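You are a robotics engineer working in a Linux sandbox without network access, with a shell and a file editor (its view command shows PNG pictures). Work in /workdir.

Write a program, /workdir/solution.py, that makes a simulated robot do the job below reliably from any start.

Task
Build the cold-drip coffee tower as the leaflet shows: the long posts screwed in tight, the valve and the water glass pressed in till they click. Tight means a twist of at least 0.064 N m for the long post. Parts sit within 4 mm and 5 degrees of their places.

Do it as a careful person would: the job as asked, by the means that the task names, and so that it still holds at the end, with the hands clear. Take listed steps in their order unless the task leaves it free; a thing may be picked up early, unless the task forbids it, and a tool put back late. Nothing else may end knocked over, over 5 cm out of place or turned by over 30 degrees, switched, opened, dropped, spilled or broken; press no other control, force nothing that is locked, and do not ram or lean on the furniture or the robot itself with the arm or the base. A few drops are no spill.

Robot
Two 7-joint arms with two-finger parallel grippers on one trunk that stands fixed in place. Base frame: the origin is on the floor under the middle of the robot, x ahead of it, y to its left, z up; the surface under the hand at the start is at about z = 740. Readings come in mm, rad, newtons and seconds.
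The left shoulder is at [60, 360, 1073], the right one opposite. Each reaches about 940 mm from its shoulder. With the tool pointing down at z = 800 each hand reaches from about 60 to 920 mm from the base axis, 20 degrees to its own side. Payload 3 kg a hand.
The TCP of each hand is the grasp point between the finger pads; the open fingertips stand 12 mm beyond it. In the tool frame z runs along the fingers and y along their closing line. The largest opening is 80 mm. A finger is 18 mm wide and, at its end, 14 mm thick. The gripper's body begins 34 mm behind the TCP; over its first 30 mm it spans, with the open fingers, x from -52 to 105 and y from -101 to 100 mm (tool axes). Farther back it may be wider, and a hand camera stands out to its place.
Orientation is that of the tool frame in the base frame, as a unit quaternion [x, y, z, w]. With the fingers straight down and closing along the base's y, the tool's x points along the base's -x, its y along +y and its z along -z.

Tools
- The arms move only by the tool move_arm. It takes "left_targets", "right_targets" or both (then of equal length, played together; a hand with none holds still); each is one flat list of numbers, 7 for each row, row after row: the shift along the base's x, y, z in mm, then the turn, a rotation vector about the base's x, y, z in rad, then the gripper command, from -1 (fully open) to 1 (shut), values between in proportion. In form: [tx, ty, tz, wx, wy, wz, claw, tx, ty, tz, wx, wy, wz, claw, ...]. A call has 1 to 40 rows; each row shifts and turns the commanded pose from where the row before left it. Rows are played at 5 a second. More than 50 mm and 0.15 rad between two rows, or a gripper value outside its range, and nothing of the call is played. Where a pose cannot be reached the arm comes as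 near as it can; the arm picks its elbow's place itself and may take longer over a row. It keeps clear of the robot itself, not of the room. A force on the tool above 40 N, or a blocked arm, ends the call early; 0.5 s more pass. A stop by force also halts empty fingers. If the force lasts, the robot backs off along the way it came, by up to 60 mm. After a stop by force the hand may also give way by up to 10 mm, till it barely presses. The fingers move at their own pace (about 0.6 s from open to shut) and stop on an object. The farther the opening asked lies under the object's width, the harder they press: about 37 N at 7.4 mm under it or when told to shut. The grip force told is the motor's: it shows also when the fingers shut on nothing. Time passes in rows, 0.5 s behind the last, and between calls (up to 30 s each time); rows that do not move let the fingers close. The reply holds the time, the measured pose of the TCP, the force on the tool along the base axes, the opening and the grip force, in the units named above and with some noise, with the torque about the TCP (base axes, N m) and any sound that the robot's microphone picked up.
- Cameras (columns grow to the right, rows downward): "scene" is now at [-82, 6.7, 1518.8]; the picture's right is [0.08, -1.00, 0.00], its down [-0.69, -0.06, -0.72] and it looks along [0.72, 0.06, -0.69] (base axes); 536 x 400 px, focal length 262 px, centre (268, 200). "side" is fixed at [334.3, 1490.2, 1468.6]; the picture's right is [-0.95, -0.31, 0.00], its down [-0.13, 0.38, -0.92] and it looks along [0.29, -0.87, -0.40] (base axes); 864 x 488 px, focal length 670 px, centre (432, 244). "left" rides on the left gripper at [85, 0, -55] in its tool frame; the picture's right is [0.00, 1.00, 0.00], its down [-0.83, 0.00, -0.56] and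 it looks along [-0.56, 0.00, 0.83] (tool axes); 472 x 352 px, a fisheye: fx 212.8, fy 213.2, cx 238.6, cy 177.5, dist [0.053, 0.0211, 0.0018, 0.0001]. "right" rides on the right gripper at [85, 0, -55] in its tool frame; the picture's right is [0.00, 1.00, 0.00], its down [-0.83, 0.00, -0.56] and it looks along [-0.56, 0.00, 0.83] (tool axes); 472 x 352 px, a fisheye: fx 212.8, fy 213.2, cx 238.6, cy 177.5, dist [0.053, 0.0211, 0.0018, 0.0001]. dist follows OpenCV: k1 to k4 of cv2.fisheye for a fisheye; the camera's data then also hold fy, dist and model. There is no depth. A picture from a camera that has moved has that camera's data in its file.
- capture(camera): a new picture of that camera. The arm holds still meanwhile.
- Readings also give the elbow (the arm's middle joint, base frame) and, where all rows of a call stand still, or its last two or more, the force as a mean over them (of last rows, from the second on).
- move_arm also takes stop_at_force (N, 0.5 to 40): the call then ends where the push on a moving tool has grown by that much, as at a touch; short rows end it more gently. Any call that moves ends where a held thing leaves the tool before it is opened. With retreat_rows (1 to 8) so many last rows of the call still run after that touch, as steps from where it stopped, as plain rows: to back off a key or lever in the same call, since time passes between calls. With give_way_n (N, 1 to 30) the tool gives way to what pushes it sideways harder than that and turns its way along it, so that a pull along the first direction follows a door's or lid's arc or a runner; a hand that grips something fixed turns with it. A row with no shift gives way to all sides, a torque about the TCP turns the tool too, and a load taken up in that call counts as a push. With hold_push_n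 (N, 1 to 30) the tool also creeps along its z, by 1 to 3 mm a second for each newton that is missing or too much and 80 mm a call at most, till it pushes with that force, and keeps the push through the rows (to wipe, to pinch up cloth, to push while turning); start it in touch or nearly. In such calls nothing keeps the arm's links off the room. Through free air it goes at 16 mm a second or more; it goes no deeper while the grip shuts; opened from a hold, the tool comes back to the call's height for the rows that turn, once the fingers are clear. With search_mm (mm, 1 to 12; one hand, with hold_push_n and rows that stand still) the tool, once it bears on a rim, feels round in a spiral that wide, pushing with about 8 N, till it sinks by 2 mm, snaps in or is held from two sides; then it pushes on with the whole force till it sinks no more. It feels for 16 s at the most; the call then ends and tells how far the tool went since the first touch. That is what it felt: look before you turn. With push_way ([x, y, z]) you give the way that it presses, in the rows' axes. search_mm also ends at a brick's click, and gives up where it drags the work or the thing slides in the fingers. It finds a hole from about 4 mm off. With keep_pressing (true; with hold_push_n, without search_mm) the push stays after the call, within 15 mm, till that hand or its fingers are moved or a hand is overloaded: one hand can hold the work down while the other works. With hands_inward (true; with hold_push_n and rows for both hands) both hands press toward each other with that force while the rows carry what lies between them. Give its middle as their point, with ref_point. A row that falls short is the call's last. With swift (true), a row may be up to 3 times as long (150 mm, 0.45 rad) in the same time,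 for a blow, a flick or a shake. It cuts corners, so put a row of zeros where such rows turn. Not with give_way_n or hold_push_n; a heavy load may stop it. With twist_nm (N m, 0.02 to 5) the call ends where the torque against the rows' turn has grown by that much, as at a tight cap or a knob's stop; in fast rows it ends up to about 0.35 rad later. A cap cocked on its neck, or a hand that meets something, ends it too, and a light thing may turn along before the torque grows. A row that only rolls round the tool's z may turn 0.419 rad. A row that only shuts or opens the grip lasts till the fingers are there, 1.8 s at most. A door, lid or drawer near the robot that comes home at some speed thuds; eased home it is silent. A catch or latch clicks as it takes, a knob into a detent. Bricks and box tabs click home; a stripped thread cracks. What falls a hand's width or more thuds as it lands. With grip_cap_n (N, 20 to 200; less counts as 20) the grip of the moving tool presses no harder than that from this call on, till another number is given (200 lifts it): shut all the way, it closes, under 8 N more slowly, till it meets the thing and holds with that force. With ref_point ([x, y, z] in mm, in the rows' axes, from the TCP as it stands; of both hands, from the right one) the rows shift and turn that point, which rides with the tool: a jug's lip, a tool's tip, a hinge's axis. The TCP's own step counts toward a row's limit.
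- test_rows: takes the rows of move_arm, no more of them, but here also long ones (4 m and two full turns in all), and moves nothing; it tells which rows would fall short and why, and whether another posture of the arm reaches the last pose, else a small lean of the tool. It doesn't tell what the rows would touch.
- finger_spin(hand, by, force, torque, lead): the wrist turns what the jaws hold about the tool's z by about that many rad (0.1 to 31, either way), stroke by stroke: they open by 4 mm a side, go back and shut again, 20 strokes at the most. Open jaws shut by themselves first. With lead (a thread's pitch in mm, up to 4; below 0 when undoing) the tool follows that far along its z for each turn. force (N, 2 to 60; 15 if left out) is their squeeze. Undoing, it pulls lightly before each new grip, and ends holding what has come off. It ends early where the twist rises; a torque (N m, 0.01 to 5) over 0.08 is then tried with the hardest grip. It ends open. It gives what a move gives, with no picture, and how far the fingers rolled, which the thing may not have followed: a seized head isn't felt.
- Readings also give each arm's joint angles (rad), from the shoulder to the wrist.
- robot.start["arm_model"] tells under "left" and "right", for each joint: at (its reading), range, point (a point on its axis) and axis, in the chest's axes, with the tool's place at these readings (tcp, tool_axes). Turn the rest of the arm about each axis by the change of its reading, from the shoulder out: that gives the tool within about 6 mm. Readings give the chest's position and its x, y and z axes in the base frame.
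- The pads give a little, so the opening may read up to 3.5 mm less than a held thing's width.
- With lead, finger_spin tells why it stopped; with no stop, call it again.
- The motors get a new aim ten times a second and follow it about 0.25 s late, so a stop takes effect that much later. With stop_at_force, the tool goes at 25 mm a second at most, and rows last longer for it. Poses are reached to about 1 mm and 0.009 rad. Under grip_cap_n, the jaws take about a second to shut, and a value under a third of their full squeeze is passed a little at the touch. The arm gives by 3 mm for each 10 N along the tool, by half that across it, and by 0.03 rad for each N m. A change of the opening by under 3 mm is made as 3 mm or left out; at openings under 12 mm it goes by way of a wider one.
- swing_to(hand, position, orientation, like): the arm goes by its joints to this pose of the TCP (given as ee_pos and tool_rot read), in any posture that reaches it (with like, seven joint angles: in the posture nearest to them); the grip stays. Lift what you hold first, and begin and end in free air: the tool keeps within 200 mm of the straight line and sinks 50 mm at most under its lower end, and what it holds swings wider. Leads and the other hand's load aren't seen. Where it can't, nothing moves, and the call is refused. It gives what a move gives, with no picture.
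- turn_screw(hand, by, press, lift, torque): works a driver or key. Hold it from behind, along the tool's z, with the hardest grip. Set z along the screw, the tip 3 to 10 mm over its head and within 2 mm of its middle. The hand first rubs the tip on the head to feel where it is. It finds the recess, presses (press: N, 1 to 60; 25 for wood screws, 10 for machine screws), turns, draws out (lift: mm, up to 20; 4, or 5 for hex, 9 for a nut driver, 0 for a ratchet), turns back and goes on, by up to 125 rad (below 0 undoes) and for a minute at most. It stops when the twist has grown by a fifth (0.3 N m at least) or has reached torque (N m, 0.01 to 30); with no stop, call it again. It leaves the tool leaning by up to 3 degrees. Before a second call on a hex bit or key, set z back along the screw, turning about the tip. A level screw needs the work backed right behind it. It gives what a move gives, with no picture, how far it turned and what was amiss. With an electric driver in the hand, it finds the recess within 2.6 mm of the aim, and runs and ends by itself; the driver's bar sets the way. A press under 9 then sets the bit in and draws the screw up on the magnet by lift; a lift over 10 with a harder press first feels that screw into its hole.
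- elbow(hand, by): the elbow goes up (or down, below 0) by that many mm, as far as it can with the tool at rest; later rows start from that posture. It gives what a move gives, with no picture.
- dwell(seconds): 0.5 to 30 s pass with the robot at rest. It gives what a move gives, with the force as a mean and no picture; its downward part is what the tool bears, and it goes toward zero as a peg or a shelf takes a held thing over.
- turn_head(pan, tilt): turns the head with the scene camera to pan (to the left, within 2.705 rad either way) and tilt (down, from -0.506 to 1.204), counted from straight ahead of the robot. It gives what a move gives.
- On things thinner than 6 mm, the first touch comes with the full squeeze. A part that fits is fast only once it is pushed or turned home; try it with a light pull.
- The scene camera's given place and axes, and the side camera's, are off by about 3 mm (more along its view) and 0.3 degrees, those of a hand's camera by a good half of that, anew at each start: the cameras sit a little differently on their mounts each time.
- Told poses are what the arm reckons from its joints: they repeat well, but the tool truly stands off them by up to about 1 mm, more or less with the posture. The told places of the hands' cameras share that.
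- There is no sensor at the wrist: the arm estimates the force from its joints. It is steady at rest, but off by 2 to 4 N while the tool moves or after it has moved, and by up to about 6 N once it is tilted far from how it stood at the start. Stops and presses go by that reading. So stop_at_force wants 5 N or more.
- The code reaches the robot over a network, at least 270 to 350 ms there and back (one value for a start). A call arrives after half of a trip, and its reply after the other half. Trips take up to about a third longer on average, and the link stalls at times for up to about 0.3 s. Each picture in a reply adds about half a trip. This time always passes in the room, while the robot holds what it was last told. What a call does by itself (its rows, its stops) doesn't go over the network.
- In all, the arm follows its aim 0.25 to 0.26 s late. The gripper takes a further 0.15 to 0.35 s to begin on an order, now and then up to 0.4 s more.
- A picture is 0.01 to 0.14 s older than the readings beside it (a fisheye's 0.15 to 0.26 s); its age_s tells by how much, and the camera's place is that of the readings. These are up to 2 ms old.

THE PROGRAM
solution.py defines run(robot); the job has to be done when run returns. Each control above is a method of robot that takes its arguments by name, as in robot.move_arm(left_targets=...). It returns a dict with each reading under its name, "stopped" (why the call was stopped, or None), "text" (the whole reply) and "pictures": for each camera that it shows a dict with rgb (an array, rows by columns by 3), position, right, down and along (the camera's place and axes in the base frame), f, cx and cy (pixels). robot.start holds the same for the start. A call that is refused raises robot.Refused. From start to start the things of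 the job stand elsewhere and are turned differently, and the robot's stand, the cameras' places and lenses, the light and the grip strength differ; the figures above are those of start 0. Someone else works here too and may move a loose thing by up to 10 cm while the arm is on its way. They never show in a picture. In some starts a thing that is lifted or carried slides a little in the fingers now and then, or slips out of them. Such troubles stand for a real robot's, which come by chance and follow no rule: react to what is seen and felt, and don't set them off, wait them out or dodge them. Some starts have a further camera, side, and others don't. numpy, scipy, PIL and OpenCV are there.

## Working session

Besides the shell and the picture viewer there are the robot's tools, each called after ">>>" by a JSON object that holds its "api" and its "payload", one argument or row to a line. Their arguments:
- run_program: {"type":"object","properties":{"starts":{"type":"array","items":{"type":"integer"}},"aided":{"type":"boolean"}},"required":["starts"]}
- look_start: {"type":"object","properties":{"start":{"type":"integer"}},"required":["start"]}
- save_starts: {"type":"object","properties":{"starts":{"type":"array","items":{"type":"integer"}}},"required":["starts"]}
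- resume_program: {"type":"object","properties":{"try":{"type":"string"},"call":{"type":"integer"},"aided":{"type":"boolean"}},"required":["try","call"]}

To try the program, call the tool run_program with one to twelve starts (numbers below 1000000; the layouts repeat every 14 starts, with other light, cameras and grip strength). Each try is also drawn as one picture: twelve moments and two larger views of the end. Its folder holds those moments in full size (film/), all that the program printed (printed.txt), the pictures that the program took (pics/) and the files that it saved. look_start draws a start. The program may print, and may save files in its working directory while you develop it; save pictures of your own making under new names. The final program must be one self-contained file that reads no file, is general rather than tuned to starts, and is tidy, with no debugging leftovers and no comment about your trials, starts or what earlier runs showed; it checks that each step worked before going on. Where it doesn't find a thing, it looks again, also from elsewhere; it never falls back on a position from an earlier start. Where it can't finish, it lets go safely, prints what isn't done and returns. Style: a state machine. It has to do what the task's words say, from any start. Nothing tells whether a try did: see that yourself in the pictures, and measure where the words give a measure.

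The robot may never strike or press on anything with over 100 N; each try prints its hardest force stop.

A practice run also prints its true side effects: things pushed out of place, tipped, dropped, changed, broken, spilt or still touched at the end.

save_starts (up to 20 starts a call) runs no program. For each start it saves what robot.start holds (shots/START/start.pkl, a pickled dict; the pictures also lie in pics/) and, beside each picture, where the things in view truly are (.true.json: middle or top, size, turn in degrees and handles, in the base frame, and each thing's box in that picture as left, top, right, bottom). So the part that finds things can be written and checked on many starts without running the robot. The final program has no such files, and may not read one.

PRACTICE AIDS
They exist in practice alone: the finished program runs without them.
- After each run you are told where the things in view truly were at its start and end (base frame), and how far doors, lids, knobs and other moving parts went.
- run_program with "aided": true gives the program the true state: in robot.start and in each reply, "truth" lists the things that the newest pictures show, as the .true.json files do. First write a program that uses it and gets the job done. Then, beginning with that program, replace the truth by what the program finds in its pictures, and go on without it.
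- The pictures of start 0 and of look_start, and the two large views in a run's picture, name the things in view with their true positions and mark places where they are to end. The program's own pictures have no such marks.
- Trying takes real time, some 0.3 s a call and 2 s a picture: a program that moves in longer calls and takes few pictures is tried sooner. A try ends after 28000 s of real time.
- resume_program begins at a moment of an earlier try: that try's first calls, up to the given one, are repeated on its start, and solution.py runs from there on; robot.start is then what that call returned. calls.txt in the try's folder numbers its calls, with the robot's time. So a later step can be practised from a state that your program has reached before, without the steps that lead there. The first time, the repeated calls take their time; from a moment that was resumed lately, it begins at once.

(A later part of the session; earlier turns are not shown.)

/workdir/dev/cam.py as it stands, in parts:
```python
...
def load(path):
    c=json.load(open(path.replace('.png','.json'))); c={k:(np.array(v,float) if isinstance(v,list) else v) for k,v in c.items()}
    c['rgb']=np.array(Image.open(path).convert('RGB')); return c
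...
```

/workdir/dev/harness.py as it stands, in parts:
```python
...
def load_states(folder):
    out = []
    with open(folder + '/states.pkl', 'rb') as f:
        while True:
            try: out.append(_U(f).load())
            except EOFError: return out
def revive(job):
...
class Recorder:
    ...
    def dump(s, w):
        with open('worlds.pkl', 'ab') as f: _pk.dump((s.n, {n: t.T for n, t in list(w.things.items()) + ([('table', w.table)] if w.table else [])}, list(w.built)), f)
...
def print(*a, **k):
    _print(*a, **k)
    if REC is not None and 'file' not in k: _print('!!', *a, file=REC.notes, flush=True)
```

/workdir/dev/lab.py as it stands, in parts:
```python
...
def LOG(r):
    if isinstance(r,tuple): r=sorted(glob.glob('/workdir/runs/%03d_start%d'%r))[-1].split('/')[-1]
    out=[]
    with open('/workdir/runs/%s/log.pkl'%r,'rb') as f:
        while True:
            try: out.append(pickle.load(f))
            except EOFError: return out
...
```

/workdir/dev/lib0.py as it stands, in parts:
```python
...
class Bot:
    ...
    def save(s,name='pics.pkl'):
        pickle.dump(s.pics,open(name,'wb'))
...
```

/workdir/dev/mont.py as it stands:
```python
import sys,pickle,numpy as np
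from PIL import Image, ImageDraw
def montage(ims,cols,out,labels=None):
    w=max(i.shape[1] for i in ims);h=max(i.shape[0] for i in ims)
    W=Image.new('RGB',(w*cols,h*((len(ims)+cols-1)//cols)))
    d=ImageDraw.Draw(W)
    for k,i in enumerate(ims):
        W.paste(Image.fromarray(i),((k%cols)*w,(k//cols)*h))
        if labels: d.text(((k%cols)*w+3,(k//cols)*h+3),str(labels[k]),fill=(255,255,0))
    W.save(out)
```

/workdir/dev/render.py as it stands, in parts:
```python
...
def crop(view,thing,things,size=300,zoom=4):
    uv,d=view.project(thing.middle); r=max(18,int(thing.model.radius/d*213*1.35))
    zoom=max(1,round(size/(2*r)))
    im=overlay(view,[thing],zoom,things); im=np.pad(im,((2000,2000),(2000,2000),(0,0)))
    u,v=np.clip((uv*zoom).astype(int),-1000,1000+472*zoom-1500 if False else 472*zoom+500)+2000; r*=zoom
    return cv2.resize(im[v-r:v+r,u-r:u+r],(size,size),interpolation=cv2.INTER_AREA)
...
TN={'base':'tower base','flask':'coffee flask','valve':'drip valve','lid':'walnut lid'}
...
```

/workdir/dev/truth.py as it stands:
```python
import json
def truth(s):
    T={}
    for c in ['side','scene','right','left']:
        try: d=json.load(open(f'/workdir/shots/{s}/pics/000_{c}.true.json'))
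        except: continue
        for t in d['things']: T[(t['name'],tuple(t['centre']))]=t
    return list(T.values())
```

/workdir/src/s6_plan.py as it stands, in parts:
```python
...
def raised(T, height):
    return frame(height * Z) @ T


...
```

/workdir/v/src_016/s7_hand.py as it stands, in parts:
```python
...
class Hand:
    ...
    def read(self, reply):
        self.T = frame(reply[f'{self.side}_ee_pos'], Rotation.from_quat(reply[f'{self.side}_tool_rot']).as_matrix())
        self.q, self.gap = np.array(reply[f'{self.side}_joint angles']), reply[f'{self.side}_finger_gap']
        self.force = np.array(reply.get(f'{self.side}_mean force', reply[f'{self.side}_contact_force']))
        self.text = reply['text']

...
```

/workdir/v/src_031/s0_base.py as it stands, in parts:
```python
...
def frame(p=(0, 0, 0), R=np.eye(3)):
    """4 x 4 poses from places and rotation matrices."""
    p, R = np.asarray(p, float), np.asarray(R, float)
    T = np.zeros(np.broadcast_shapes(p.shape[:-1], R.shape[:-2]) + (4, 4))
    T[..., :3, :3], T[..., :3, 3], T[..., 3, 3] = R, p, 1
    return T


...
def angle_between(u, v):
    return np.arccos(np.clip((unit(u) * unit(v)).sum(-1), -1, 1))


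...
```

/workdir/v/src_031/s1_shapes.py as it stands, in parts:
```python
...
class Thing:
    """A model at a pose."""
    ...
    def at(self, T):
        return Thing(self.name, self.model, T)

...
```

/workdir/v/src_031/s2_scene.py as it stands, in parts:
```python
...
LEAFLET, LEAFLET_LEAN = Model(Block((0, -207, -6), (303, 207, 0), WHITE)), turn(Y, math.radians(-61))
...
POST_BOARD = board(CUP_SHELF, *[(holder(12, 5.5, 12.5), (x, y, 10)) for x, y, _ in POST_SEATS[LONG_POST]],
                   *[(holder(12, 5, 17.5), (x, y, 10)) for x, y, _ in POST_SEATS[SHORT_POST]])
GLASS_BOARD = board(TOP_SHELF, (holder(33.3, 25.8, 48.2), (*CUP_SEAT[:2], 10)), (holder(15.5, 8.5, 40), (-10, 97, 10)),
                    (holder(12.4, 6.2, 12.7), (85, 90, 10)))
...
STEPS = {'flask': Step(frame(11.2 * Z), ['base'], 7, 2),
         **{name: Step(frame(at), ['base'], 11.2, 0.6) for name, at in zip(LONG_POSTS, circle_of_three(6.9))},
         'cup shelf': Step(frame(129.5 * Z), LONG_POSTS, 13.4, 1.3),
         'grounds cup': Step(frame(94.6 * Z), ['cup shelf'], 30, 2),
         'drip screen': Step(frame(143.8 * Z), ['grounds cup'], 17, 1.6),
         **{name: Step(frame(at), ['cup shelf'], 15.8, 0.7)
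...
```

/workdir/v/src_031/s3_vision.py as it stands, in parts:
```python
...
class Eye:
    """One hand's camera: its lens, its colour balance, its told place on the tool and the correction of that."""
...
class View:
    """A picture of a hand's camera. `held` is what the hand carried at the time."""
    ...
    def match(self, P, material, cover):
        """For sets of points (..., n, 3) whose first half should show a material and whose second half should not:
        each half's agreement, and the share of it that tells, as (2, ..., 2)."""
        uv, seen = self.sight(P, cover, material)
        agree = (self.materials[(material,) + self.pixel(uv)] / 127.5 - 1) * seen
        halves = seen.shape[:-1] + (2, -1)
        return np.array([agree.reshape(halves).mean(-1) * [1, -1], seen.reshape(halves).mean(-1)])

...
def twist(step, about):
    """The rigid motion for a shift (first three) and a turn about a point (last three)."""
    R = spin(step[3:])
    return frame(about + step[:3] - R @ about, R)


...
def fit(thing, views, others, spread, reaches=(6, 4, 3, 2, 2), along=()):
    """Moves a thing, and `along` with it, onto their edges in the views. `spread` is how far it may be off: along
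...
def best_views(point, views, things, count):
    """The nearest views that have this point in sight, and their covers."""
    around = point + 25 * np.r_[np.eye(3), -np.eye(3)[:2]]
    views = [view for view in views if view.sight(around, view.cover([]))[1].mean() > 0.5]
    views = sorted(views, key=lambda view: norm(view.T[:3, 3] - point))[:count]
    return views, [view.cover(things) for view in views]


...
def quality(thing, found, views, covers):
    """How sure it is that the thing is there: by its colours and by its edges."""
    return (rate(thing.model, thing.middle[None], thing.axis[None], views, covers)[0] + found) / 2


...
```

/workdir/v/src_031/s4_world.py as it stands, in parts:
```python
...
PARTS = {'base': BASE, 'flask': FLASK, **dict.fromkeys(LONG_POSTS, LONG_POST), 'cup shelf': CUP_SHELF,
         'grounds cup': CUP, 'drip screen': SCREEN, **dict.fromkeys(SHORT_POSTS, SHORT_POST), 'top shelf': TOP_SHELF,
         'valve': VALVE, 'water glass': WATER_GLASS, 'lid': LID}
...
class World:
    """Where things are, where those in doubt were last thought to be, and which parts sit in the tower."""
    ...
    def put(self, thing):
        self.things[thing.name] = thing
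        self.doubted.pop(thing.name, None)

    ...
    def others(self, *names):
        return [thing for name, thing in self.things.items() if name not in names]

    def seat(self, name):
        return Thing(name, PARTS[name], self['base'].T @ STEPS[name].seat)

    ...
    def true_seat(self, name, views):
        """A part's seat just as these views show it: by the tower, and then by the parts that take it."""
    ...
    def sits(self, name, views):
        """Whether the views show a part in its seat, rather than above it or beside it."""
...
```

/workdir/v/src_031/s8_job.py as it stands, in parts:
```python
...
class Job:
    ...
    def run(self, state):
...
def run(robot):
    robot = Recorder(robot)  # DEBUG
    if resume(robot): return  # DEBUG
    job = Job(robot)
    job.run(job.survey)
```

```bash
cd /workdir && ./py - <<'EOF'
import pickle, numpy as np
from render import *
np.set_printoptions(suppress=True, precision=1, linewidth=200)
def log(d):
    f=open(d+'/log.pkl','rb'); out=[]
    while True:
        try: out.append(pickle.load(f))
        except Exception: return out
L=log('/workdir/runs/033_start91')
rows=np.array(L[297][1]['right_targets']).reshape(-1,7)
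p=np.array(L[296][2]['right_ee_pos'])
for r in rows:
    p=p+r[:3]; print(p, r[3:].round(2))
print(L[297][2]['text'])
print(L[297][2]['truth'] if isinstance(L[297][2]['truth'],list) else L[297][2]['truth'].keys())
del L
L=log('/workdir/runs/033_start81')
for i in range(528,len(L)):
    r=L[i][2]; tt=r.get('truth'); tt=(tt['things'] if isinstance(tt,dict) else tt) or []
    print(i,L[i][0],r.get('left_ee_pos'),r.get('left_contact_force'),[(t['centre'],t['tilt']) for t in tt if t['name'] in('walnut lid','water glass')])
EOF
tail -9 runs/033_start81/notes.txt | cut -c1-170
```

```text
[ 452.3 -549.8 1023.5] [-0.   0.   0.1 -0.8]
[ 463.2 -549.4 1023.2] [-0.   0.   0.1 -0.8]
[ 473.8 -548.5 1022.4] [-0.   0.   0.1 -0.8]
[ 485.  -546.9 1021. ] [-0.   0.   0.1 -0.8]
[ 496.4 -544.6 1019. ] [ 0.   0.   0.1 -0.8]
[ 507.3 -541.9 1016.5] [ 0.   0.   0.1 -0.8]
[ 518.7 -538.5 1013.3] [ 0.   0.   0.1 -0.8]
[ 529.6 -534.7 1009.7] [ 0.   0.   0.1 -0.8]
[ 541.  -530.2 1005.3] [ 0.   0.   0.1 -0.8]
[ 551.7 -525.4 1000.6] [ 0.   0.   0.1 -0.8]
[ 562.3 -520.1  995.3] [ 0.   0.   0.1 -0.8]
[ 573.3 -514.   989.2] [ 0.   0.   0.1 -0.8]
[ 583.5 -507.8  982.8] [ 0.   0.   0.1 -0.8]
[ 593.4 -501.1  976. ] [ 0.   0.   0.1 -0.8]
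[ 603.1 -494.1  968.7] [ 0.   0.   0.1 -0.8]
[ 612.5 -486.7  960.9] [ 0.   0.   0.1 -0.8]
[ 621.6 -478.9  952.8] [ 0.   0.   0.1 -0.8]
[ 630.7 -470.3  943.8] [ 0.   0.   0.1 -0.8]
[ 639.1 -461.8  934.8] [ 0.   0.   0.1 -0.8]
[ 647.  -453.1  925.6] [ 0.   0.   0.1 -0.8]
[ 654.5 -444.   916. ] [ 0.   0.   0.1 -0.8]
[ 661.6 -434.7  906.2] [ 0.   0.   0.1 -0.8]
[ 668.2 -425.2  896.1] [ 0.   0.   0.1 -0.8]
[ 674.4 -415.6  885.8] [ 0.   0.   0.1 -0.8]
[ 680.2 -405.7  875.4] [ 0.   0.   0.1 -0.8]
[ 680.2 -405.7  875.4] [ 0.   0.   0.  -0.8]
time: 715.6
left_ee_pos: [439.7, 549.8, 1022.9]
left_tool_rot: [0.0, 1.0, 0.001, 0.001]
left_contact_force: [1.7, 0.2, 1.1]
left_moment: [-0.09, 0.26, -0.13]
left_finger_gap: 72.9
left_grip_force: 0.0
left_joint angles: [-0.236, -0.319, -0.225, 2.539, -0.089, 0.913, -0.394]
left_elbow: [34.1, 372.7, 1397.9]
right_ee_pos: [680.5, -405.8, 875.6]
right_tool_rot: [0.99, -0.064, -0.128, -0.009]
right_contact_force: [0.3, -1.4, 1.4]
right_moment: [0.31, -0.33, -0.15]
right_finger_gap: 72.2
right_grip_force: 0.0
right_joint angles: [-0.009, 0.599, -0.079, 1.689, 0.065, 1.114, -3.129]
right_elbow: [306.1, -369.1, 1288.1]
right joints allow a turn about the tool's z of: [5.76, -1.047]
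chest position: [-0.0, -0.1, 1073.2]
chest axes: [[1.0, 0.0001, 0.0], [-0.0001, 1.0, 0.0], [0.0, 0.0, 1.0]]
head pan, tilt: [0.063, 0.768]
[{'name': 'tower base', 'centre': [728.0, 77.0, 749.0], 'size': [160.0, 160.0, 18.0], 'yaw': -81.0, 'tilt': 0, 'foot_top_z': [740.0, 758.0]}, {'name': 'cup shelf', 'centre': [728.0, 77.0, 881.0], 'size': [151.0, 152.0, 22.0], 'yaw': 159.0, 'tilt': 0, 'foot_top_z': [870.0, 892.0]}, {'name': 'top shelf', 'centre': [821.0, -306.0, 774.0], 'size': [151.0, 152.0, 24.0], 'yaw': -97.0, 'tilt': 0, 'foot_top_z': [762.0, 786.0]}, {'name': 'short post', 'centre': [761.0, 291.0, 795.0], 'size': [15.0, 15.0, 88.0], 'yaw': -86.0, 'tilt': 0, 'foot_top_z': [751.0, 839.0]}, {'name': 'short post', 'centre': [816.0, 295.0, 795.0], 'size': [15.0, 15.0, 88.0], 'yaw': -86.0, 'tilt': 0, 'foot_top_z': [751.0, 839.0]}, {'name': 'short post', 'centre': [870.0, 299.0, 795.0], 'size': [15.0, 15.0, 88.0], 'yaw': -86.0, 'tilt': 0, 'foot_top_z': [751.0, 839.0]}, {'name': 'coffee flask', 'centre': [727.0, 77.0, 787.0], 'size': [58.0, 58.0, 72.0], 'yaw': -88.0, 'tilt': 0, 'foot_top_z': [751.0, 823.0]}, {'name': 'grounds cup', 'centre': [586.0, -432.0, 777.0], 'size': [59.0, 59.0, 66.0], 'yaw': -163.0, 'tilt': 116, 'foot_top_z': [735.0, 819.0]}, {'name': 'drip screen', 'centre': [612.0, -209.0, 757.0], 'size': [41.0, 41.0, 34.0], 'yaw': 160.0, 'tilt': 0, 'foot_top_z': [740.0, 774.0]}, {'name': 'walnut lid', 'centre': [887.0, 237.0, 760.0], 'size': [59.0, 59.0, 29.0], 'yaw': -164.0, 'tilt': 16, 'foot_top_z': [736.0, 783.0]}, {'name': 'long post', 'centre': [705.0, 19.0, 815.0], 'size': [15.0, 15.0, 136.0], 'yaw': -137.0, 'tilt': 0, 'foot_top_z': [747.0, 883.0]}, {'name': 'long post', 'centre': [689.0, 125.0, 815.0], 'size': [15.0, 15.0, 136.0], 'yaw': -121.0, 'tilt': 0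, 'foot_top_z': [747.0, 883.0]}, {'name': 'long post', 'centre': [789.0, 87.0, 815.0], 'size': [15.0, 15.0, 136.0], 'yaw': -57.0, 'tilt': 0, 'foot_top_z': [747.0, 883.0]}, {'name': 'drip valve', 'centre': [594.0, 56.0, 752.0], 'size': [30.0, 30.0, 56.0], 'yaw': 136.0, 'tilt': 75, 'foot_top_z': [726.0, 777.0]}, {'name': 'water glass', 'centre': [688.0, -162.0, 779.0], 'size': [58.0, 58.0, 79.0], 'yaw': -135.0, 'tilt': 90, 'foot_top_z': [739.0, 820.0]}, {'name': 'glassware board', 'centre': [773.0, -252.0, 769.0], 'size': [270.0, 280.0, 58.0], 'yaw': -97.0, 'tilt': 0, 'foot_top_z': [740.0, 798.0]}]
528 move_arm [719.5, 162.6, 776.3] [-3.5, 0.4, 3.6] [([719.0, 166.0, 759.0], 14), ([707.0, -2.0, 1019.0], 1)]
529 move_arm [720.0, 162.5, 801.5] [-3.2, -1.3, 0.4] [([720.0, 166.0, 784.0], 14), ([707.0, -2.0, 1019.0], 1)]
530 capture None None [([720.0, 166.0, 784.0], 14), ([707.0, -2.0, 1019.0], 1)]
531 move_arm [705.2, 0.2, 1122.7] [-0.4, -1.4, 0.4] [([705.0, -1.0, 1101.0], 0), ([707.0, -2.0, 1019.0], 1)]
532 capture None None [([706.0, 0.0, 1101.0], 0), ([707.0, -2.0, 1019.0], 1)]
533 move_arm [706.7, -1.8, 1107.3] [0.1, -1.3, 0.7] [([706.0, -1.0, 1085.0], 6), ([707.0, -2.0, 1019.0], 1)]
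534 capture None None [([706.0, -1.0, 1086.0], 6), ([707.0, -2.0, 1019.0], 1)]
535 move_arm [705.8, -1.7, 1101.3] [-0.8, -0.2, 2.2] [([705.0, -1.0, 1079.0], 5), ([707.0, -2.0, 1019.0], 1)]
536 move_arm [705.8, -1.6, 1099.0] [-1.9, -0.1, 2.6] [([705.0, -1.0, 1077.0], 5), ([707.0, -2.0, 1019.0], 1)]
537 move_arm [705.3, -2.0, 1091.5] [-1.6, -0.9, 3.3] [([704.0, -1.0, 1070.0], 9), ([706.0, -2.0, 1019.0], 0)]
538 move_arm [705.5, -1.9, 1091.3] [-2.1, -0.5, 2.5] [([705.0, -1.0, 1070.0], 9), ([706.0, -2.0, 1019.0], 0)]
539 move_arm [705.4, -2.0, 1091.3] [-2.1, -0.5, 2.2] [([704.0, -1.0, 1070.0], 9), ([706.0, -2.0, 1019.0], 0)]
540 move_arm [705.9, -2.2, 1090.5] [-2.6, -0.6, 2.0] [([705.0, -1.0, 1070.0], 8), ([706.0, -2.0, 1019.0], 0)]
541 move_arm [705.9, -1.3, 1090.2] [-3.3, -1.4, 1.1] [([705.0, 0.0, 1070.0], 8), ([706.0, -2.0, 1019.0], 0)]
542 move_arm [705.9, -1.3, 1090.2] [-3.3, -1.1, 1.4] [([705.0, 0.0, 1069.0], 9), ([706.0, -2.0, 1019.0], 0)]
543 move_arm [698.8, 7.2, 1149.4] [-0.4, -1.1, 1.7] [([705.0, 0.0, 1069.0], 9), ([706.0, -2.0, 1019.0], 0)]
544 capture None None [([705.0, 0.0, 1069.0], 9), ([706.0, -2.0, 1019.0], 0)]
545 move_arm [439.4, 550.7, 1023.0] [-0.9, -1.4, 2.5] [([705.0, 0.0, 1069.0], 9), ([706.0, -2.0, 1019.0], 0)]
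543 1233s == check lid
     tower 0.69 0 [1.07 -1.2 -0.2 ] [0.12 0.14 -0.25] 
     sits [0.56 0.39 0.39] [0.48 -0.72 0.6 ] 0.48
544 1233s == accept lid
     TRUTH lid [-0.9 1.6 3.1] 9 base [-1.9 0.6 -0. ] 0
544 1233s == choose lid
544 1233s == finish lid
545 1239s == report lid
!! The tower is built.
```

```bash
cd /workdir && cat > dev/accepted.py <<'EOF'
import glob, re, sys, numpy as np, collections
tot=collections.Counter(); sits=collections.defaultdict(list); hts=collections.defaultdict(list)
for d in sorted(glob.glob('/workdir/runs/%s*'%(sys.argv[1] if len(sys.argv)>1 else '0[23]'))):
    if int(d.split('/')[-1][:3])<23: continue
    try: lines=open(d+'/notes.txt').read().split('\n')
    except OSError: continue
    st=None; s=None; h=None
    for l in lines:
        m=re.match(r'(\d+) \d+s == (\w+) (.*)',l)
        if m:
            st=m[2]; name=m[3]; call=m[1]
            if st=='insert': s=h=None
        m=re.match(r'\s+sits \[([\d.\-]+)',l)
        if m: s=float(m[1])
        m=re.match(r'\s+peck .*-> \[\s*(\S+)\s+(\S+)\s+(\S+?)\s*\]',l)
        if m: h=float(m[3])
        m=re.match(r'\s+TRUTH (.*?) \[(.*?)\] (\d+)',l)
        if m and st=='accept' and m[1]!='base':
            e=np.array(m[2].split(),float); k=name.rstrip(' 123'); tot[k]+=1
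            if int(m[3])>2 or np.linalg.norm(e)>3: print(d[-12:],call,name,e,m[3],'sits',s,'h',h)
            else:
                if s is not None: sits[k].append(s)
                if h is not None: hts[k].append(h)
for k in tot: print(k,tot[k],'sits',np.percentile(sits[k] or [0],[0,10,50,90]).round(2),'height',np.percentile(hts[k] or [0],[0,10,50,90,100]).round(1))
EOF
./py accepted.py; ./py - <<'EOF'
import subprocess
print(subprocess.run("sed -n 1,80p /workdir/dev/render.py",shell=True,capture_output=True,text=True).stdout)
EOF
ls /workdir/dev
```

```text
/023_start31 317 drip screen [2.8 2.  0.6] 0 sits 0.63 h 2.09
/023_start38 276 grounds cup [-1.4 -3.1 -0.6] 0 sits 0.74 h -1.22
/023_start38 308 drip screen [ 0.1 -3.9  0.6] 0 sits 0.59 h 2.53
/023_start38 476 water glass [ 3.  -0.9  0.3] 0 sits None h 2.04
/023_start38 498 lid [ 1.2 -3.2  0.1] 0 sits 0.71 h 1.39
/023_start39 448 valve [ 3.   0.9 -0.3] 0 sits None h 18.08
/023_start39 571 water glass [ 5.  -0.1  0.3] 0 sits None h 2.17
/023_start39 593 lid [ 0.8 -3.   0.1] 0 sits 0.69 h 1.18
024_start102 508 valve [ 2.1 -2.4 -0.3] 1 sits None h 18.17
/027_start60 517 water glass [2.8 2.7 0.3] 0 sits None h 1.62
/027_start60 539 lid [ 1.8 -2.5  0.1] 0 sits 0.57 h 1.27
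/027_start62 495 water glass [3.1 1.5 0.3] 0 sits None h 2.13
/027_start64 423 valve [ 0.9 -3.3  0.7] 1 sits None h 22.49
/028_start70 501 lid [ 0.9 -3.   0.1] 1 sits 0.67 h 1.02
/028_start72 305 drip screen [ 2.9 -1.7  0.6] 0 sits 0.46 h 2.33
/028_start72 447 valve [ 3.1  1.2 -0.3] 0 sits None h 18.5
/028_start73 435 valve [ 2.8 -1.4 -0.3] 0 sits None h 22.03
/033_start80 465 water glass [2.6 2.4 0.3] 0 sits None h 2.01
/033_start81 544 lid [-0.9  1.6  3.1] 9 sits 0.56 h 2.84
/033_start82 556 water glass [1.6 2.6 0.3] 0 sits None h 2.74
/033_start84 300 grounds cup [ 2.3  1.9 -0.6] 0 sits 0.83 h 0.73
flask 43 sits [0.64 0.7  0.76 0.81] height [-0.4 -0.1  0.2  0.8  2.9]
long post 126 sits [0. 0. 0. 0.] height [3.6 4.8 5.7 6.5 7.5]
cup shelf 42 sits [0.61 0.63 0.68 0.74] height [-0.5 -0.1  0.8  1.6  2.1]
grounds cup 41 sits [0.68 0.73 0.78 0.83] height [-1.5 -0.9  0.6  1.3  1.6]
drip screen 39 sits [0.41 0.48 0.56 0.6 ] height [-0.1  1.   1.6  2.6  4.8]
short post 114 sits [0.43 0.52 0.65 0.83] height [-2.  -0.6  0.4  1.   1.7]
top shelf 38 sits [0.67 0.71 0.77 0.83] height [-1.3 -0.9 -0.1  0.2  0.5]
valve 37 sits [0. 0. 0. 0.] height [17.3 17.9 20.2 23.8 24.8]
water glass 35 sits [0. 0. 0. 0.] height [-6.9  1.2  2.3  2.8  3.2]
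lid 35 sits [0.55 0.59 0.68 0.73] height [0.4 0.5 1.2 2.1 2.4]
from lab import *
def material_at(thing,P):
    Pl=(P-thing.T[:3,3])@thing.T[:3,:3]
    r=[s.probe(Pl-at) for s,at in thing.model.pieces]
    d=np.array([x[0] for x in r]); m=np.array([x[1] for x in r])
    d=np.abs(d); 
    for k,(s,at) in enumerate(thing.model.pieces):
        if k and isinstance(s,Round) and s.a[:,1].max()==0: d[k]-=0.7
    return m[d.argmin(0),np.arange(len(P))]
def labels(view,things):
    depth=view.eye.hand_depth(view.gap).copy(); lab=np.where(depth<FAR,-2,-1); who=np.full(len(lab),-1)
    T=view.T
    for k,t in enumerate(things):
        i,d,_=view.trace(t); near=d<depth[i]; i,d=i[near],d[near]
        depth[i]=d; who[i]=k; lab[i]=material_at(t,T[:3,3]+view.eye.rays[i]@T[:3,:3].T*(d[:,None]-0.6))
    return lab.reshape(view.eye.shape),who.reshape(view.eye.shape),depth.reshape(view.eye.shape)
def overlay(view,things,zoom=2,others=None,gain=1.25,box=None):
    im=cv2.resize(np.clip(view.rgb*gain,0,255).astype(np.uint8),None,fx=zoom,fy=zoom,interpolation=cv2.INTER_CUBIC)
    for t in things:
        if t.T is None: continue
        cover=view.cover([o for o in (others if others is not None else things) if o.name!=t.name and o.T is not None and o.model not in (TABLE,)])
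        eye=(inv(t.T)@view.T)[:3,3]
        P=place(t.T,t.model.edges(eye,max(1.5,3*norm(eye-t.model.middle)/213))[0]); uv,d=view.project(P)
        ok=cover[0][view.pixel(uv,2)]>d-4
        for u,v in ((uv[ok]+.5)*zoom-.5): cv2.circle(im,(int(round(u)),int(round(v))),0 if zoom<3 else 1,(0,255,255),-1)
    return im
def crop(view,thing,things,size=300,zoom=4):
    uv,d=view.project(thing.middle); r=max(18,int(thing.model.radius/d*213*1.35))
    zoom=max(1,round(size/(2*r)))
    im=overlay(view,[thing],zoom,things); im=np.pad(im,((2000,2000),(2000,2000),(0,0)))
    u,v=np.clip((uv*zoom).astype(int),-1000,1000+472*zoom-1500 if False else 472*zoom+500)+2000; r*=zoom
    return cv2.resize(im[v-r:v+r,u-r:u+r],(size,size),interpolation=cv2.INTER_AREA)
def views_of(P,gap=80):
    eyes={}; V=[]
    for p in P:
        if p['cam'] not in('left','right'): continue
        e=eyes.setdefault(p['cam'],None) or Eye(p); eyes[p['cam']]=e
        v=View(p,e,p.get('gap',p['read'].get(p['cam']+'_finger_gap',gap))); v.hand=p['cam']; v.truth=p.get('truth'); v.tag=p.get('tag'); V.append(v)
    return V,eyes
def from_truth(t,az=0.0):
    m=MODELS[t['name']]; tilt=np.radians(t['tilt'])
    if t['tilt']==0: R=turn(Z,np.radians(t['yaw']+{'top shelf':150}.get(t['name'],90)))
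    else: R=turn(Z,az)@turn(Y,tilt)
    return Thing(t['name']+str(t['centre'][:2]) if 'post' in t['name'] else t['name'],m,frame(np.array(t['centre'])-R@m.middle,R))
def fixtures(things):
    T={t.name:t for t in things}; out=[]
    for n,m,k in (('cup shelf',POST_BOARD,0),('top shelf',GLASS_BOARD,-60)):
        s=T[n]; R=s.T[:3,:3]@turn(Z,np.radians(k)); out.append(Thing(n+' board',m,frame(s.T[:3,3]-R@SHELF_SEATS[s.model],R)))
    return out

TN={'base':'tower base','flask':'coffee flask','valve':'drip valve','lid':'walnut lid'}
def compare(w,tt,quiet=False):
    out=[]
    for n,m in PARTS.items():
        if n not in w.things: out.append(n+' MISSING'); continue
        x=w[n]; c=[t for t in tt if t['name']==TN.get(n,n.rstrip(' 123'))]
        if not c: continue
        t=min(c,key=lambda t:norm(x.middle-t['centre'])); e=x.middle-t['centre']; dt=np.degrees(angle_between(x.axis,Z))-t['tilt']
        if norm(e)>quiet or abs(dt)>max(3,quiet): out.append('%s %s %+.0f'%(n,np.round(e,1),dt))
    return out
def survey(s):
    """16-view survey of layout s"""
    log=LOG((12 if s==0 else 14 if s==13 else 13,14+s)); V,eyes=log_views(log)
    for e in eyes.values(): balance([v for v in V if v.eye is e])
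    return V,eyes,log[0][2]
class FakeRobot:
    def __init__(s,start): s.start=start
    Refused=KeyError
    def dwell(s,**k): return dict(s.start,stopped=None,text='')
    def capture(s,**k): return s.start
def saved_world(s):
    P,E=pickle.load(open('/workdir/v/world%d.pkl'%s,'rb')); w=World(); M=dict(PARTS,**{'post board':POST_BOARD,'glass board':GLASS_BOARD,'leaflet':LEAFLET})
    for n,T in P.items():
        if n=='table': w.table=Thing(n,TABLE,T)
        else: w.put(Thing(n,M[n],T))
    r=FakeRobot(pickle.load(open('/workdir/shots/%d/start.pkl'%s,'rb')))
    return w,[Hand(r,h) for h in('left','right')]
def describe(h):
    if h.cost==np.inf: return 'NONE'
    G=inv(h.part)@h.tool

a.png
accepted.py
bad.txt
cam.py
cc.py
cv.py
data.py
dims.py
e1.py
e2.py
e3.py
e4.py
e5.py
e6.py
e7.py
e8.py
ed.py
fails.txt
gmm.py
gv.py
harness.py
held.py
heldv.py
hq.py
hv.py
kin.py
lab.py
lib0.py
lib1.py
mc.pkl
mc.py
mc0.txt
mc1.txt
mc2.py
mc2.txt
mc3.py
mc3.txt
mc4.py
mc5.py
mc6.py
mc6.txt
mc_make.py
mkheld.py
mont.py
moved.py
par.sh
prof.py
pv.py
render.py
replay.py
slid.py
slid.sh
slid2.py
slid3.py
slid4.py
slips.py
t1.py
t10.py
t11.py
t12.py
t13.py
t14.py
t15.py
t16.py
t17.py
t18.py
t19.py
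t2.py
t20.py
t21.py
t22.py
t23.py
t24.py
t25.py
t26.py
t3.py
t4.py
t5.py
t6.py
t7.py
t8.py
t9.py
t_arm.py
t_kin.py
train.py
truth.py
undef.py
x1.py
x2.py
x3.py
x_dragtest.py
x_drop.py
x_until.py
x_wig.py
```

```bash
cd /workdir/dev && cat mkheld.py slid4.py slid.sh lab.py; cat replay.py; ls -la ../v/*.pkl | awk '{print $5,$9}' | head -40; df -h /workdir | tail -1
```

```text
"""collects the pictures of held parts, with the truth, into v/held_RUN.pkl"""
from render import *
for d in sys.argv[1:]:
    d = d.rstrip('/').split('/')[-1]
    if os.path.exists('/workdir/v/held_%s.pkl' % d): continue
    log = LOG(d); st = load_states('/workdir/runs/' + d); out = []
    for k, (c, state, job) in enumerate(st):
        if state != 'lift': continue
        h = job.hand; end = next((x[0] for x in st[k:] if not x[2].hand.load), len(log) - 1); looks = []; gap = h.gap
        for i in range(c + 1, end + 1):
            name, kw, r = log[i]
            if name == 'capture':
                if gap < 1.5 or gap > h.gap + 4: break
                tt = r['truth']['things'] if isinstance(r['truth'], dict) else r['truth']
                v = View(r['pictures'][h.side], h.eye, gap); m = (v.tool @ h.load.T @ np.r_[h.load.model.middle, 1])[:3]
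                cand = [t for t in tt if t['name'] == TN.get(job.name, job.name.rstrip(' 123'))]
                looks.append((i, r['pictures'][h.side], gap, min(cand, key=lambda t: norm(m - t['centre'])) if cand else None, [x[1] for x in st if x[0] < i][-1], [(t.name, t.T) for t in [x[2] for x in st if x[0] < i][-1].world.others()]))
            else: gap = r[h.side + '_finger_gap']
        out.append(dict(run=d, name=job.name, T=h.load.T, eye=h.eye.__dict__, down=job.down, looks=looks))
    pickle.dump(out, open('/workdir/v/held_%s.pkl' % d, 'wb')); print(d, len(out), sum(len(o['looks']) for o in out))
from slid3 import *
M = np.arange(0, 0.2, 0.01)
for w in (0, 0.05, 0.1):
  for k in (0, 0.001, 0.002): report('w %.2f move %.3f' % (w, k), lambda c, h: (1 - w) * h['found'] + w * h['rate'] - k * (h['move'] + 0.5 * h['turn']), M)
for kw in (dict(ends=True), dict(tol=0), dict(tol=0.1), dict(tol=0.6), dict(drop_y=0.4)): report(str(kw), lambda c, h: found(h, **kw), M)
for c in C:
    s = np.array([h['found'] for h in c['hyp']]); s[0] += 0.09; h = c['hyp'][s.argmax()]
    if not good(c, h) and (c['what'] != 'swing' or h['dt'] > 9):
        g = max([x['found'] for x in c['hyp'] if good(c, x)], default=0)
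        print(c['id'], c['kind'], c['what'], 'kept' if s.argmax() == 0 else 'moved', 'prior %.2f best %.2f good %.2f e%.0f t%.0f' % (c['hyp'][0]['found'], h['found'], g, h['e'], h['dt']))
import collections
F = collections.defaultdict(list)
for c in C:
    if c['what'] == 'none': F[c['kind']].append(c['hyp'][0]['found'])
print({k: np.percentile(v, [0, 10, 50, 90]).round(2).tolist() for k, v in F.items()})
print('prior found when moved', np.percentile([c['hyp'][0]['found'] for c in C if c['what'] != 'none' and not good(c, c['hyp'][0])], [50, 90, 97, 100]))
#!/bin/bash
cd /workdir/dev; ./par.sh slid.py "${1:-.} 0" "${1:-.} 1" | head -${3:-1}
python3 - <<PY
import pickle
R=[pickle.load(open('/workdir/v/slid_%d.pkl'%k,'rb')) for k in (0,1)]
tot={}
for kind in sorted({k for r in R for k in r[0]}):
    row=[]
    for w in ('none','slide','swing'):
        a=sum((r[0].get(kind,{}).get(w,[]) for r in R),[]); row.append('%s %d/%d'%(w,len(a)-sum(a),len(a))); tot.setdefault(w,[]).extend(a)
    print('%-12s'%kind,*row)
print('BAD',{w:'%d/%d'%(len(a)-sum(a),len(a)) for w,a in tot.items()})
if '$2': print(*[l for r in R for l in r[1] if '$2' in l][:24],sep='\n')
PY
"""offline helpers: exec the src modules into one namespace"""
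import glob,pickle,sys,time,os
sys.path.insert(0,'/workdir/dev')
for f in sorted(glob.glob('/workdir/src/s*.py')):
    exec(compile(open(f).read(),f,'exec'),globals())
exec(compile(open('/workdir/dev/harness.py').read(),'harness','exec'),globals())
from mont import montage
from truth import truth
np.set_printoptions(suppress=True,precision=2,linewidth=170)
def heading(v): return np.arctan2(v[..., 1], v[..., 0])
def L(r): return pickle.load(open('/workdir/runs/%s/pics.pkl'%r,'rb'))
MODELS={'tower base':BASE,'cup shelf':CUP_SHELF,'top shelf':TOP_SHELF,'long post':LONG_POST,'short post':SHORT_POST,'coffee flask':FLASK,'grounds cup':CUP,'drip screen':SCREEN,'drip valve':VALVE,'water glass':WATER_GLASS,'walnut lid':LID}
def LOG(r):
    if isinstance(r,tuple): r=sorted(glob.glob('/workdir/runs/%03d_start%d'%r))[-1].split('/')[-1]
    out=[]
    with open('/workdir/runs/%s/log.pkl'%r,'rb') as f:
        while True:
            try: out.append(pickle.load(f))
            except EOFError: return out
CAMERA = frame((85, 0, -55), np.c_[Y, (-0.8262, 0, -0.5633), (-0.5633, 0, 0.8262)])
def start_tool(log,h,p):
    r=log[0][2]
    if h in r.get('pictures',{}): return told_pose(p)@inv(told_pose(r['pictures'][h]))@frame(r[h+'_ee_pos'],Rotation.from_quat(r[h+'_tool_rot']).as_matrix())
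    return told_pose(p)@inv(CAMERA)
def log_views(log):
    eyes={}; V=[]; gap={'left':80,'right':80}
    for n,(name,k,r) in enumerate(log):
        if not isinstance(r,dict): continue
        for h in gap: gap[h]=r.get(h+'_finger_gap',gap[h])
        if name=='capture' and k['camera'] in gap:
            h=k['camera']; p=r['pictures'][h]; eyes[h]=eyes.get(h) or Eye(p,start_tool(log,h,p))
            v=View(p,eyes[h],gap[h]); v.hand=h; v.truth=r.get('truth'); v.n=n; V.append(v)
    return V,eyes
"""replay.py RUN: plays the clean program against a run's recorded replies; prints peak memory and time by state"""
import sys, pickle, time, glob, tracemalloc, resource, collections
src = ''.join(l for f in sorted(glob.glob('/workdir/src/s*.py')) for l in open(f) if not l.rstrip().endswith('# DEBUG'))
G = {'__name__': 'solution'}; exec(compile(src, 'solution', 'exec'), G)
print('after import %.0f MB' % rss())
class Robot:
    Refused = KeyError
    def __init__(s, run):
        s.f = open('/workdir/runs/%s/log.pkl' % run, 'rb'); s.start = pickle.load(s.f)[2]; s.n = 0
    def __getattr__(s, name):
        def f(**k):
            n, k0, r = pickle.load(s.f); s.n += 1
            while n != name:
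                if name == 'move_arm': print('extra move at', s.n); raise EOFError
                n, k0, r = pickle.load(s.f); s.n += 1
            return r
        return f
robot = Robot(sys.argv[1]); job = G['Job'](robot); state = job.survey; T = collections.Counter(); P = collections.Counter(); trace = len(sys.argv) > 2
if trace: tracemalloc.start()
try:
    while state:
        name = state.__name__; t = time.process_time()
        if trace: tracemalloc.reset_peak()
        try: state = state()
        except G['Trouble'] as e: print(job.name, e); job.troubles[job.name] += 1; state = job.recover
        T[name] += time.process_time() - t; P[name] = max(P[name], tracemalloc.get_traced_memory()[1] / 1e6 if trace else rss())
except EOFError: print('log ended in', name, job.name)
print(' '.join('%s %.0fs %.0fMB |' % (k, T[k], P[k]) for k in T)); print('total %.0fs, peak rss %.0f MB, kept %.0f' % (sum(T.values()), resource.getrusage(resource.RUSAGE_SELF).ru_maxrss / 1000, tracemalloc.get_traced_memory()[0] / 1e6))
99653 ../v/dim_c003_start0.pkl
99653 ../v/dim_c008_start1.pkl
99653 ../v/dim_c008_start10.pkl
99653 ../v/dim_c008_start6.pkl
99653 ../v/dim_c008_start9.pkl
99653 ../v/dim_c009_start2.pkl
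99653 ../v/dim_c009_start3.pkl
99653 ../v/dim_c009_start5.pkl
99653 ../v/dim_c009_start6.pkl
99653 ../v/dim_c009_start7.pkl
96117 ../v/dim_s0.pkl
96117 ../v/dim_s1.pkl
96117 ../v/dim_s10.pkl
96117 ../v/dim_s11.pkl
96117 ../v/dim_s12.pkl
96117 ../v/dim_s13.pkl
96117 ../v/dim_s2.pkl
96117 ../v/dim_s3.pkl
96117 ../v/dim_s4.pkl
96117 ../v/dim_s5.pkl
96117 ../v/dim_s6.pkl
96117 ../v/dim_s7.pkl
96117 ../v/dim_s8.pkl
96117 ../v/dim_s9.pkl
1226 ../v/glass_cases.pkl
822 ../v/gt0.pkl
822 ../v/gt1.pkl
822 ../v/gt10.pkl
822 ../v/gt11.pkl
822 ../v/gt12.pkl
822 ../v/gt13.pkl
822 ../v/gt2.pkl
822 ../v/gt3.pkl
822 ../v/gt4.pkl
822 ../v/gt5.pkl
822 ../v/gt6.pkl
822 ../v/gt7.pkl
822 ../v/gt8.pkl
822 ../v/gt9.pkl
23081894 ../v/held_017_start10.pkl
/dev/vda        252G   11G   72G  13% /
```

```bash
cd /workdir && cat > dev/case.py <<'EOF'
from render import *
def at_call(d, n, log=None, st=None):
    """(job as of the state in which call n was made, view of call n, truth list)"""
    st = st or load_states('/workdir/runs/' + d); log = log or LOG(d)
    job = revive([s for s in st if s[0] < n][-1][2]); h = job.hand
    gap = next(log[i][2][h.side + '_finger_gap'] for i in range(n, 0, -1) if log[i][0] != 'capture')
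    r = log[n][2]; tt = r.get('truth'); tt = (tt['things'] if isinstance(tt, dict) else tt) or []
    return job, View(r['pictures'][h.side], h.eye, gap), tt
EOF
./py - <<'EOF'
from case import *
d='033_start81'; log=LOG(d); st=load_states('/workdir/runs/'+d); ims=[]
for n,c in ((530,529),(532,537),(534,537)):
    job,v,tt=at_call(d,n,log,st)
    load=[s for s in st if s[0]==(530 if n==530 else 537)][0][2].hand.load
    t=load.at(v.tool@load.T); ims.append(crop(v,t,job.world.others(),400))
job,v,tt=at_call(d,544,log,st); t=job.world.seat('lid'); ims.append(crop(v,t,job.world.others('lid'),400))
Image=__import__('PIL.Image').Image
Image.fromarray(np.vstack([np.hstack(ims[:2]),np.hstack(ims[2:])])).save('/workdir/v/a.png')
EOF
```

```text
(no output)
```

View /workdir/v/a.png

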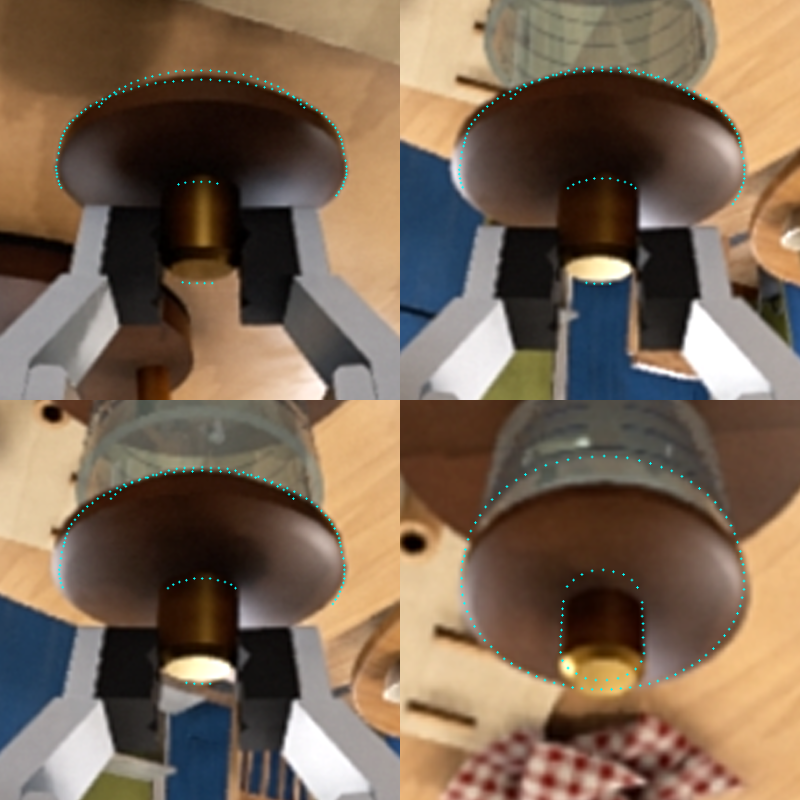

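```bash
cd /workdir && cat > dev/mkchk.py <<'EOF'
"""collects the check views into v/chk.pkl"""
from case import *
import re
out=[]
for d in sorted(glob.glob('/workdir/runs/0[23]*')):
    d=d.split('/')[-1]
    if int(d[:3]) not in (23,24,26,27,28,33): continue
    try: st=load_states('/workdir/runs/'+d)
    except Exception as e: print(d,e); continue
    log=LOG(d)
    if not st or st[0][0]>10: continue
    for k,(c,state,job) in enumerate(st):
        if state!='check' or c+1>=len(log) or log[c+1][0]!='capture': continue
        h=job.hand; r=log[c+1][2]; tt=r.get('truth'); tt=(tt['things'] if isinstance(tt,dict) else tt) or []
        m=job.world.seat(job.name).middle
        cand=[t for t in tt if t['name']==TN.get(job.name,job.name.rstrip(' 123'))]
        out.append(dict(run=d,call=c,name=job.name,pic=r['pictures'][h.side],gap=h.gap,eye=h.eye.__dict__,built=list(job.world.built),things=[(t.name,t.T) for t in job.world.others()],truth=min(cand,key=lambda t:norm(m-t['centre'])) if cand else None))
    del log
pickle.dump(out,open('/workdir/v/chk.pkl','wb')); print(len(out))
EOF
cat > dev/chk.py <<'EOF'
from render import *
MM=dict(PARTS,**{'post board':POST_BOARD,'glass board':GLASS_BOARD,'leaflet':LEAFLET})
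def setup(c):
    e=Eye.__new__(Eye); e.__dict__.update(c['eye']); e.hands={}
    class H: eye=e
    class J: hands=[H]
    revive(J); w=World(); w.built=c['built']
    for n,T in c['things']: w.put(Thing(n,MM[n],T))
    return w,View(c['pic'],e,c['gap'])
CH=pickle.load(open('/workdir/v/chk.pkl','rb'))
EOF
time ./py mkchk.py; cat dev/par.sh
```

```text
026_start38 [Errno 2] No such file or directory: '/workdir/runs/026_start38/states.pkl'
352
#!/bin/bash
# par.sh script "args1" "args2"
cd /workdir/dev; export OMP_NUM_THREADS=1 OPENBLAS_NUM_THREADS=1
(python3 $1 $2 > ../v/o1 2>&1 & python3 $1 $3 > ../v/o2 2>&1; wait); cat ../v/o1 ../v/o2 | sed 's/  */ /g'
real	0m7.561s
user	0m4.225s
sys	0m2.170s
```

```bash
cd /workdir && cat > dev/chk1.py <<'EOF'
from chk import *
import builtins
note=lambda *a:None
import lab; lab.note=note
part=int(sys.argv[1]); R=[]
for i,c in enumerate(CH):
    if i%2!=part: continue
    w,v=setup(c); name=c['name']; true=Thing(name,PARTS[name],w.true_seat(name,[v])); others=w.others(name)
    rng=np.random.default_rng(i)
    for what in ('good','cocked','high'):
        a=rng.uniform(0,2*np.pi); u=np.array([np.cos(a),np.sin(a),0])
        M={'good':np.eye(4),'cocked':twist(np.r_[2.5*u+3.2*Z,0.14*np.cross(u,Z)],true.middle),'high':frame(rng.uniform(5,8)*Z)}[what]
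        seat=true.at(inv(M)@true.T); near,covers=best_views(seat.middle,[v],others,6)
        if not near: continue
        H=[]
        def add(kind,T,spread):
            t,f=fit(seat.at(T),near,others,spread,(4,3,2,2)); H.append((kind,quality(t,f,near,covers),f,norm(t.middle-seat.middle),angle_between(t.axis,seat.axis)))
        for hgt in np.arange(0,STEPS[name].depth+3,4): add('seat' if hgt==0 else 'up',raised(seat.T,hgt),(1,1,1,.02,.02,.02))
        add('tight',seat.T,(.7,.7,.7,.01,.01,.02))
        for b in np.arange(8)*np.pi/4:
            u=np.array([np.cos(b),np.sin(b),0]); add('cock',twist(np.r_[2.5*u+3.2*Z,0.14*np.cross(u,Z)],seat.middle)@seat.T,(1,1,1,.02,.02,.02))
        R.append(dict(id=(c['run'],c['call']),name=name.rstrip(' 123'),what=what,truth=c['truth'],H=H,err=norm(true.middle-c['truth']['centre']) if c['truth'] else -1))
pickle.dump(R,open('/workdir/v/chk1_%d.pkl'%part,'wb'))
EOF
time dev/par.sh chk1.py 0 1; cat > dev/chk2.py <<'EOF'
import pickle, numpy as np, collections
R=sum((pickle.load(open('/workdir/v/chk1_%d.pkl'%k,'rb')) for k in (0,1)),[])
bad=lambda r: r['truth'] and (r['truth']['tilt']>4 or r['err']>4.5)
def decide(r,kinds,bonus,least):
    H=[h for h in r['H'] if h[0] in kinds]; s=[h[1]+bonus*(k==0) for k,h in enumerate(H)]; h=H[int(np.argmax(s))]
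    return max(s)>least and h[3]<3.5 and h[4]<0.08
for r in R:
    if r['what']=='good' and bad(r): print(r['id'],r['name'],r['truth']['tilt'],round(r['err'],1),[(h[0],round(h[1],2)) for h in r['H']])
for kinds,bonus,least in ((('seat','up'),.1,.4),(('seat','up','cock'),.1,.4),(('seat','up','cock'),.05,.4),(('seat','up','cock'),.02,.4),(('seat','up','cock'),0,.4),(('seat','up','cock'),-.03,.4),(('tight','up','cock'),.02,.4)):
    print(kinds,bonus,least); T=collections.defaultdict(lambda:collections.defaultdict(list))
    for r in R:
        if not bad(r):
            if kinds[0]=='tight': r=dict(r,H=sorted(r['H'],key=lambda h:h[0]!='tight'))
            T[r['name']][r['what']].append(decide(r,kinds,bonus,least)!=(r['what']=='good'))
    print('   ',' | '.join('%s %s'%(n,' '.join('%d'%sum(T[n][w]) for w in ('good','cocked','high')))+' /%d'%len(T[n]['good']) for n in T))
EOF
./py chk2.py
```

```text
('033_start81', 543) lid 9 4.4 [('seat', np.float64(0.46)), ('up', np.float64(0.39)), ('up', np.float64(0.39)), ('tight', np.float64(0.46)), ('cock', np.float64(0.4)), ('cock', np.float64(0.38)), ('cock', np.float64(0.58)), ('cock', np.float64(0.61)), ('cock', np.float64(0.45)), ('cock', np.float64(0.33)), ('cock', np.float64(0.33)), ('cock', np.float64(0.41))]
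('seat', 'up') 0.1 0.4
    flask 0 42 16 /43 | grounds cup 0 35 0 /41 | short post 0 62 28 /114 | lid 0 18 1 /34 | cup shelf 0 25 3 /42 | drip screen 16 4 1 /39 | top shelf 0 34 1 /38
('seat', 'up', 'cock') 0.1 0.4
    flask 0 0 16 /43 | grounds cup 0 0 0 /41 | short post 0 19 28 /114 | lid 0 6 1 /34 | cup shelf 0 0 3 /42 | drip screen 16 3 1 /39 | top shelf 0 0 1 /38
('seat', 'up', 'cock') 0.05 0.4
    flask 0 0 1 /43 | grounds cup 0 0 0 /41 | short post 10 10 2 /114 | lid 0 1 0 /34 | cup shelf 0 0 0 /42 | drip screen 19 0 0 /39 | top shelf 0 0 0 /38
('seat', 'up', 'cock') 0.02 0.4
    flask 0 0 0 /43 | grounds cup 0 0 0 /41 | short post 28 6 0 /114 | lid 0 1 0 /34 | cup shelf 0 0 0 /42 | drip screen 23 0 0 /39 | top shelf 0 0 0 /38
('seat', 'up', 'cock') 0 0.4
    flask 0 0 0 /43 | grounds cup 0 0 0 /41 | short post 47 2 0 /114 | lid 0 0 0 /34 | cup shelf 0 0 0 /42 | drip screen 25 0 0 /39 | top shelf 0 0 0 /38
('seat', 'up', 'cock') -0.03 0.4
    flask 0 0 0 /43 | grounds cup 0 0 0 /41 | short post 87 0 0 /114 | lid 0 0 0 /34 | cup shelf 0 0 0 /42 | drip screen 26 0 0 /39 | top shelf 0 0 0 /38
('tight', 'up', 'cock') 0.02 0.4
    flask 0 0 0 /43 | grounds cup 0 0 0 /41 | short post 26 3 0 /114 | lid 0 1 0 /34 | cup shelf 0 0 0 /42 | drip screen 28 0 0 /39 | top shelf 0 0 1 /38
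real	3m0.112s
user	5m53.034s
sys	0m1.349s
```

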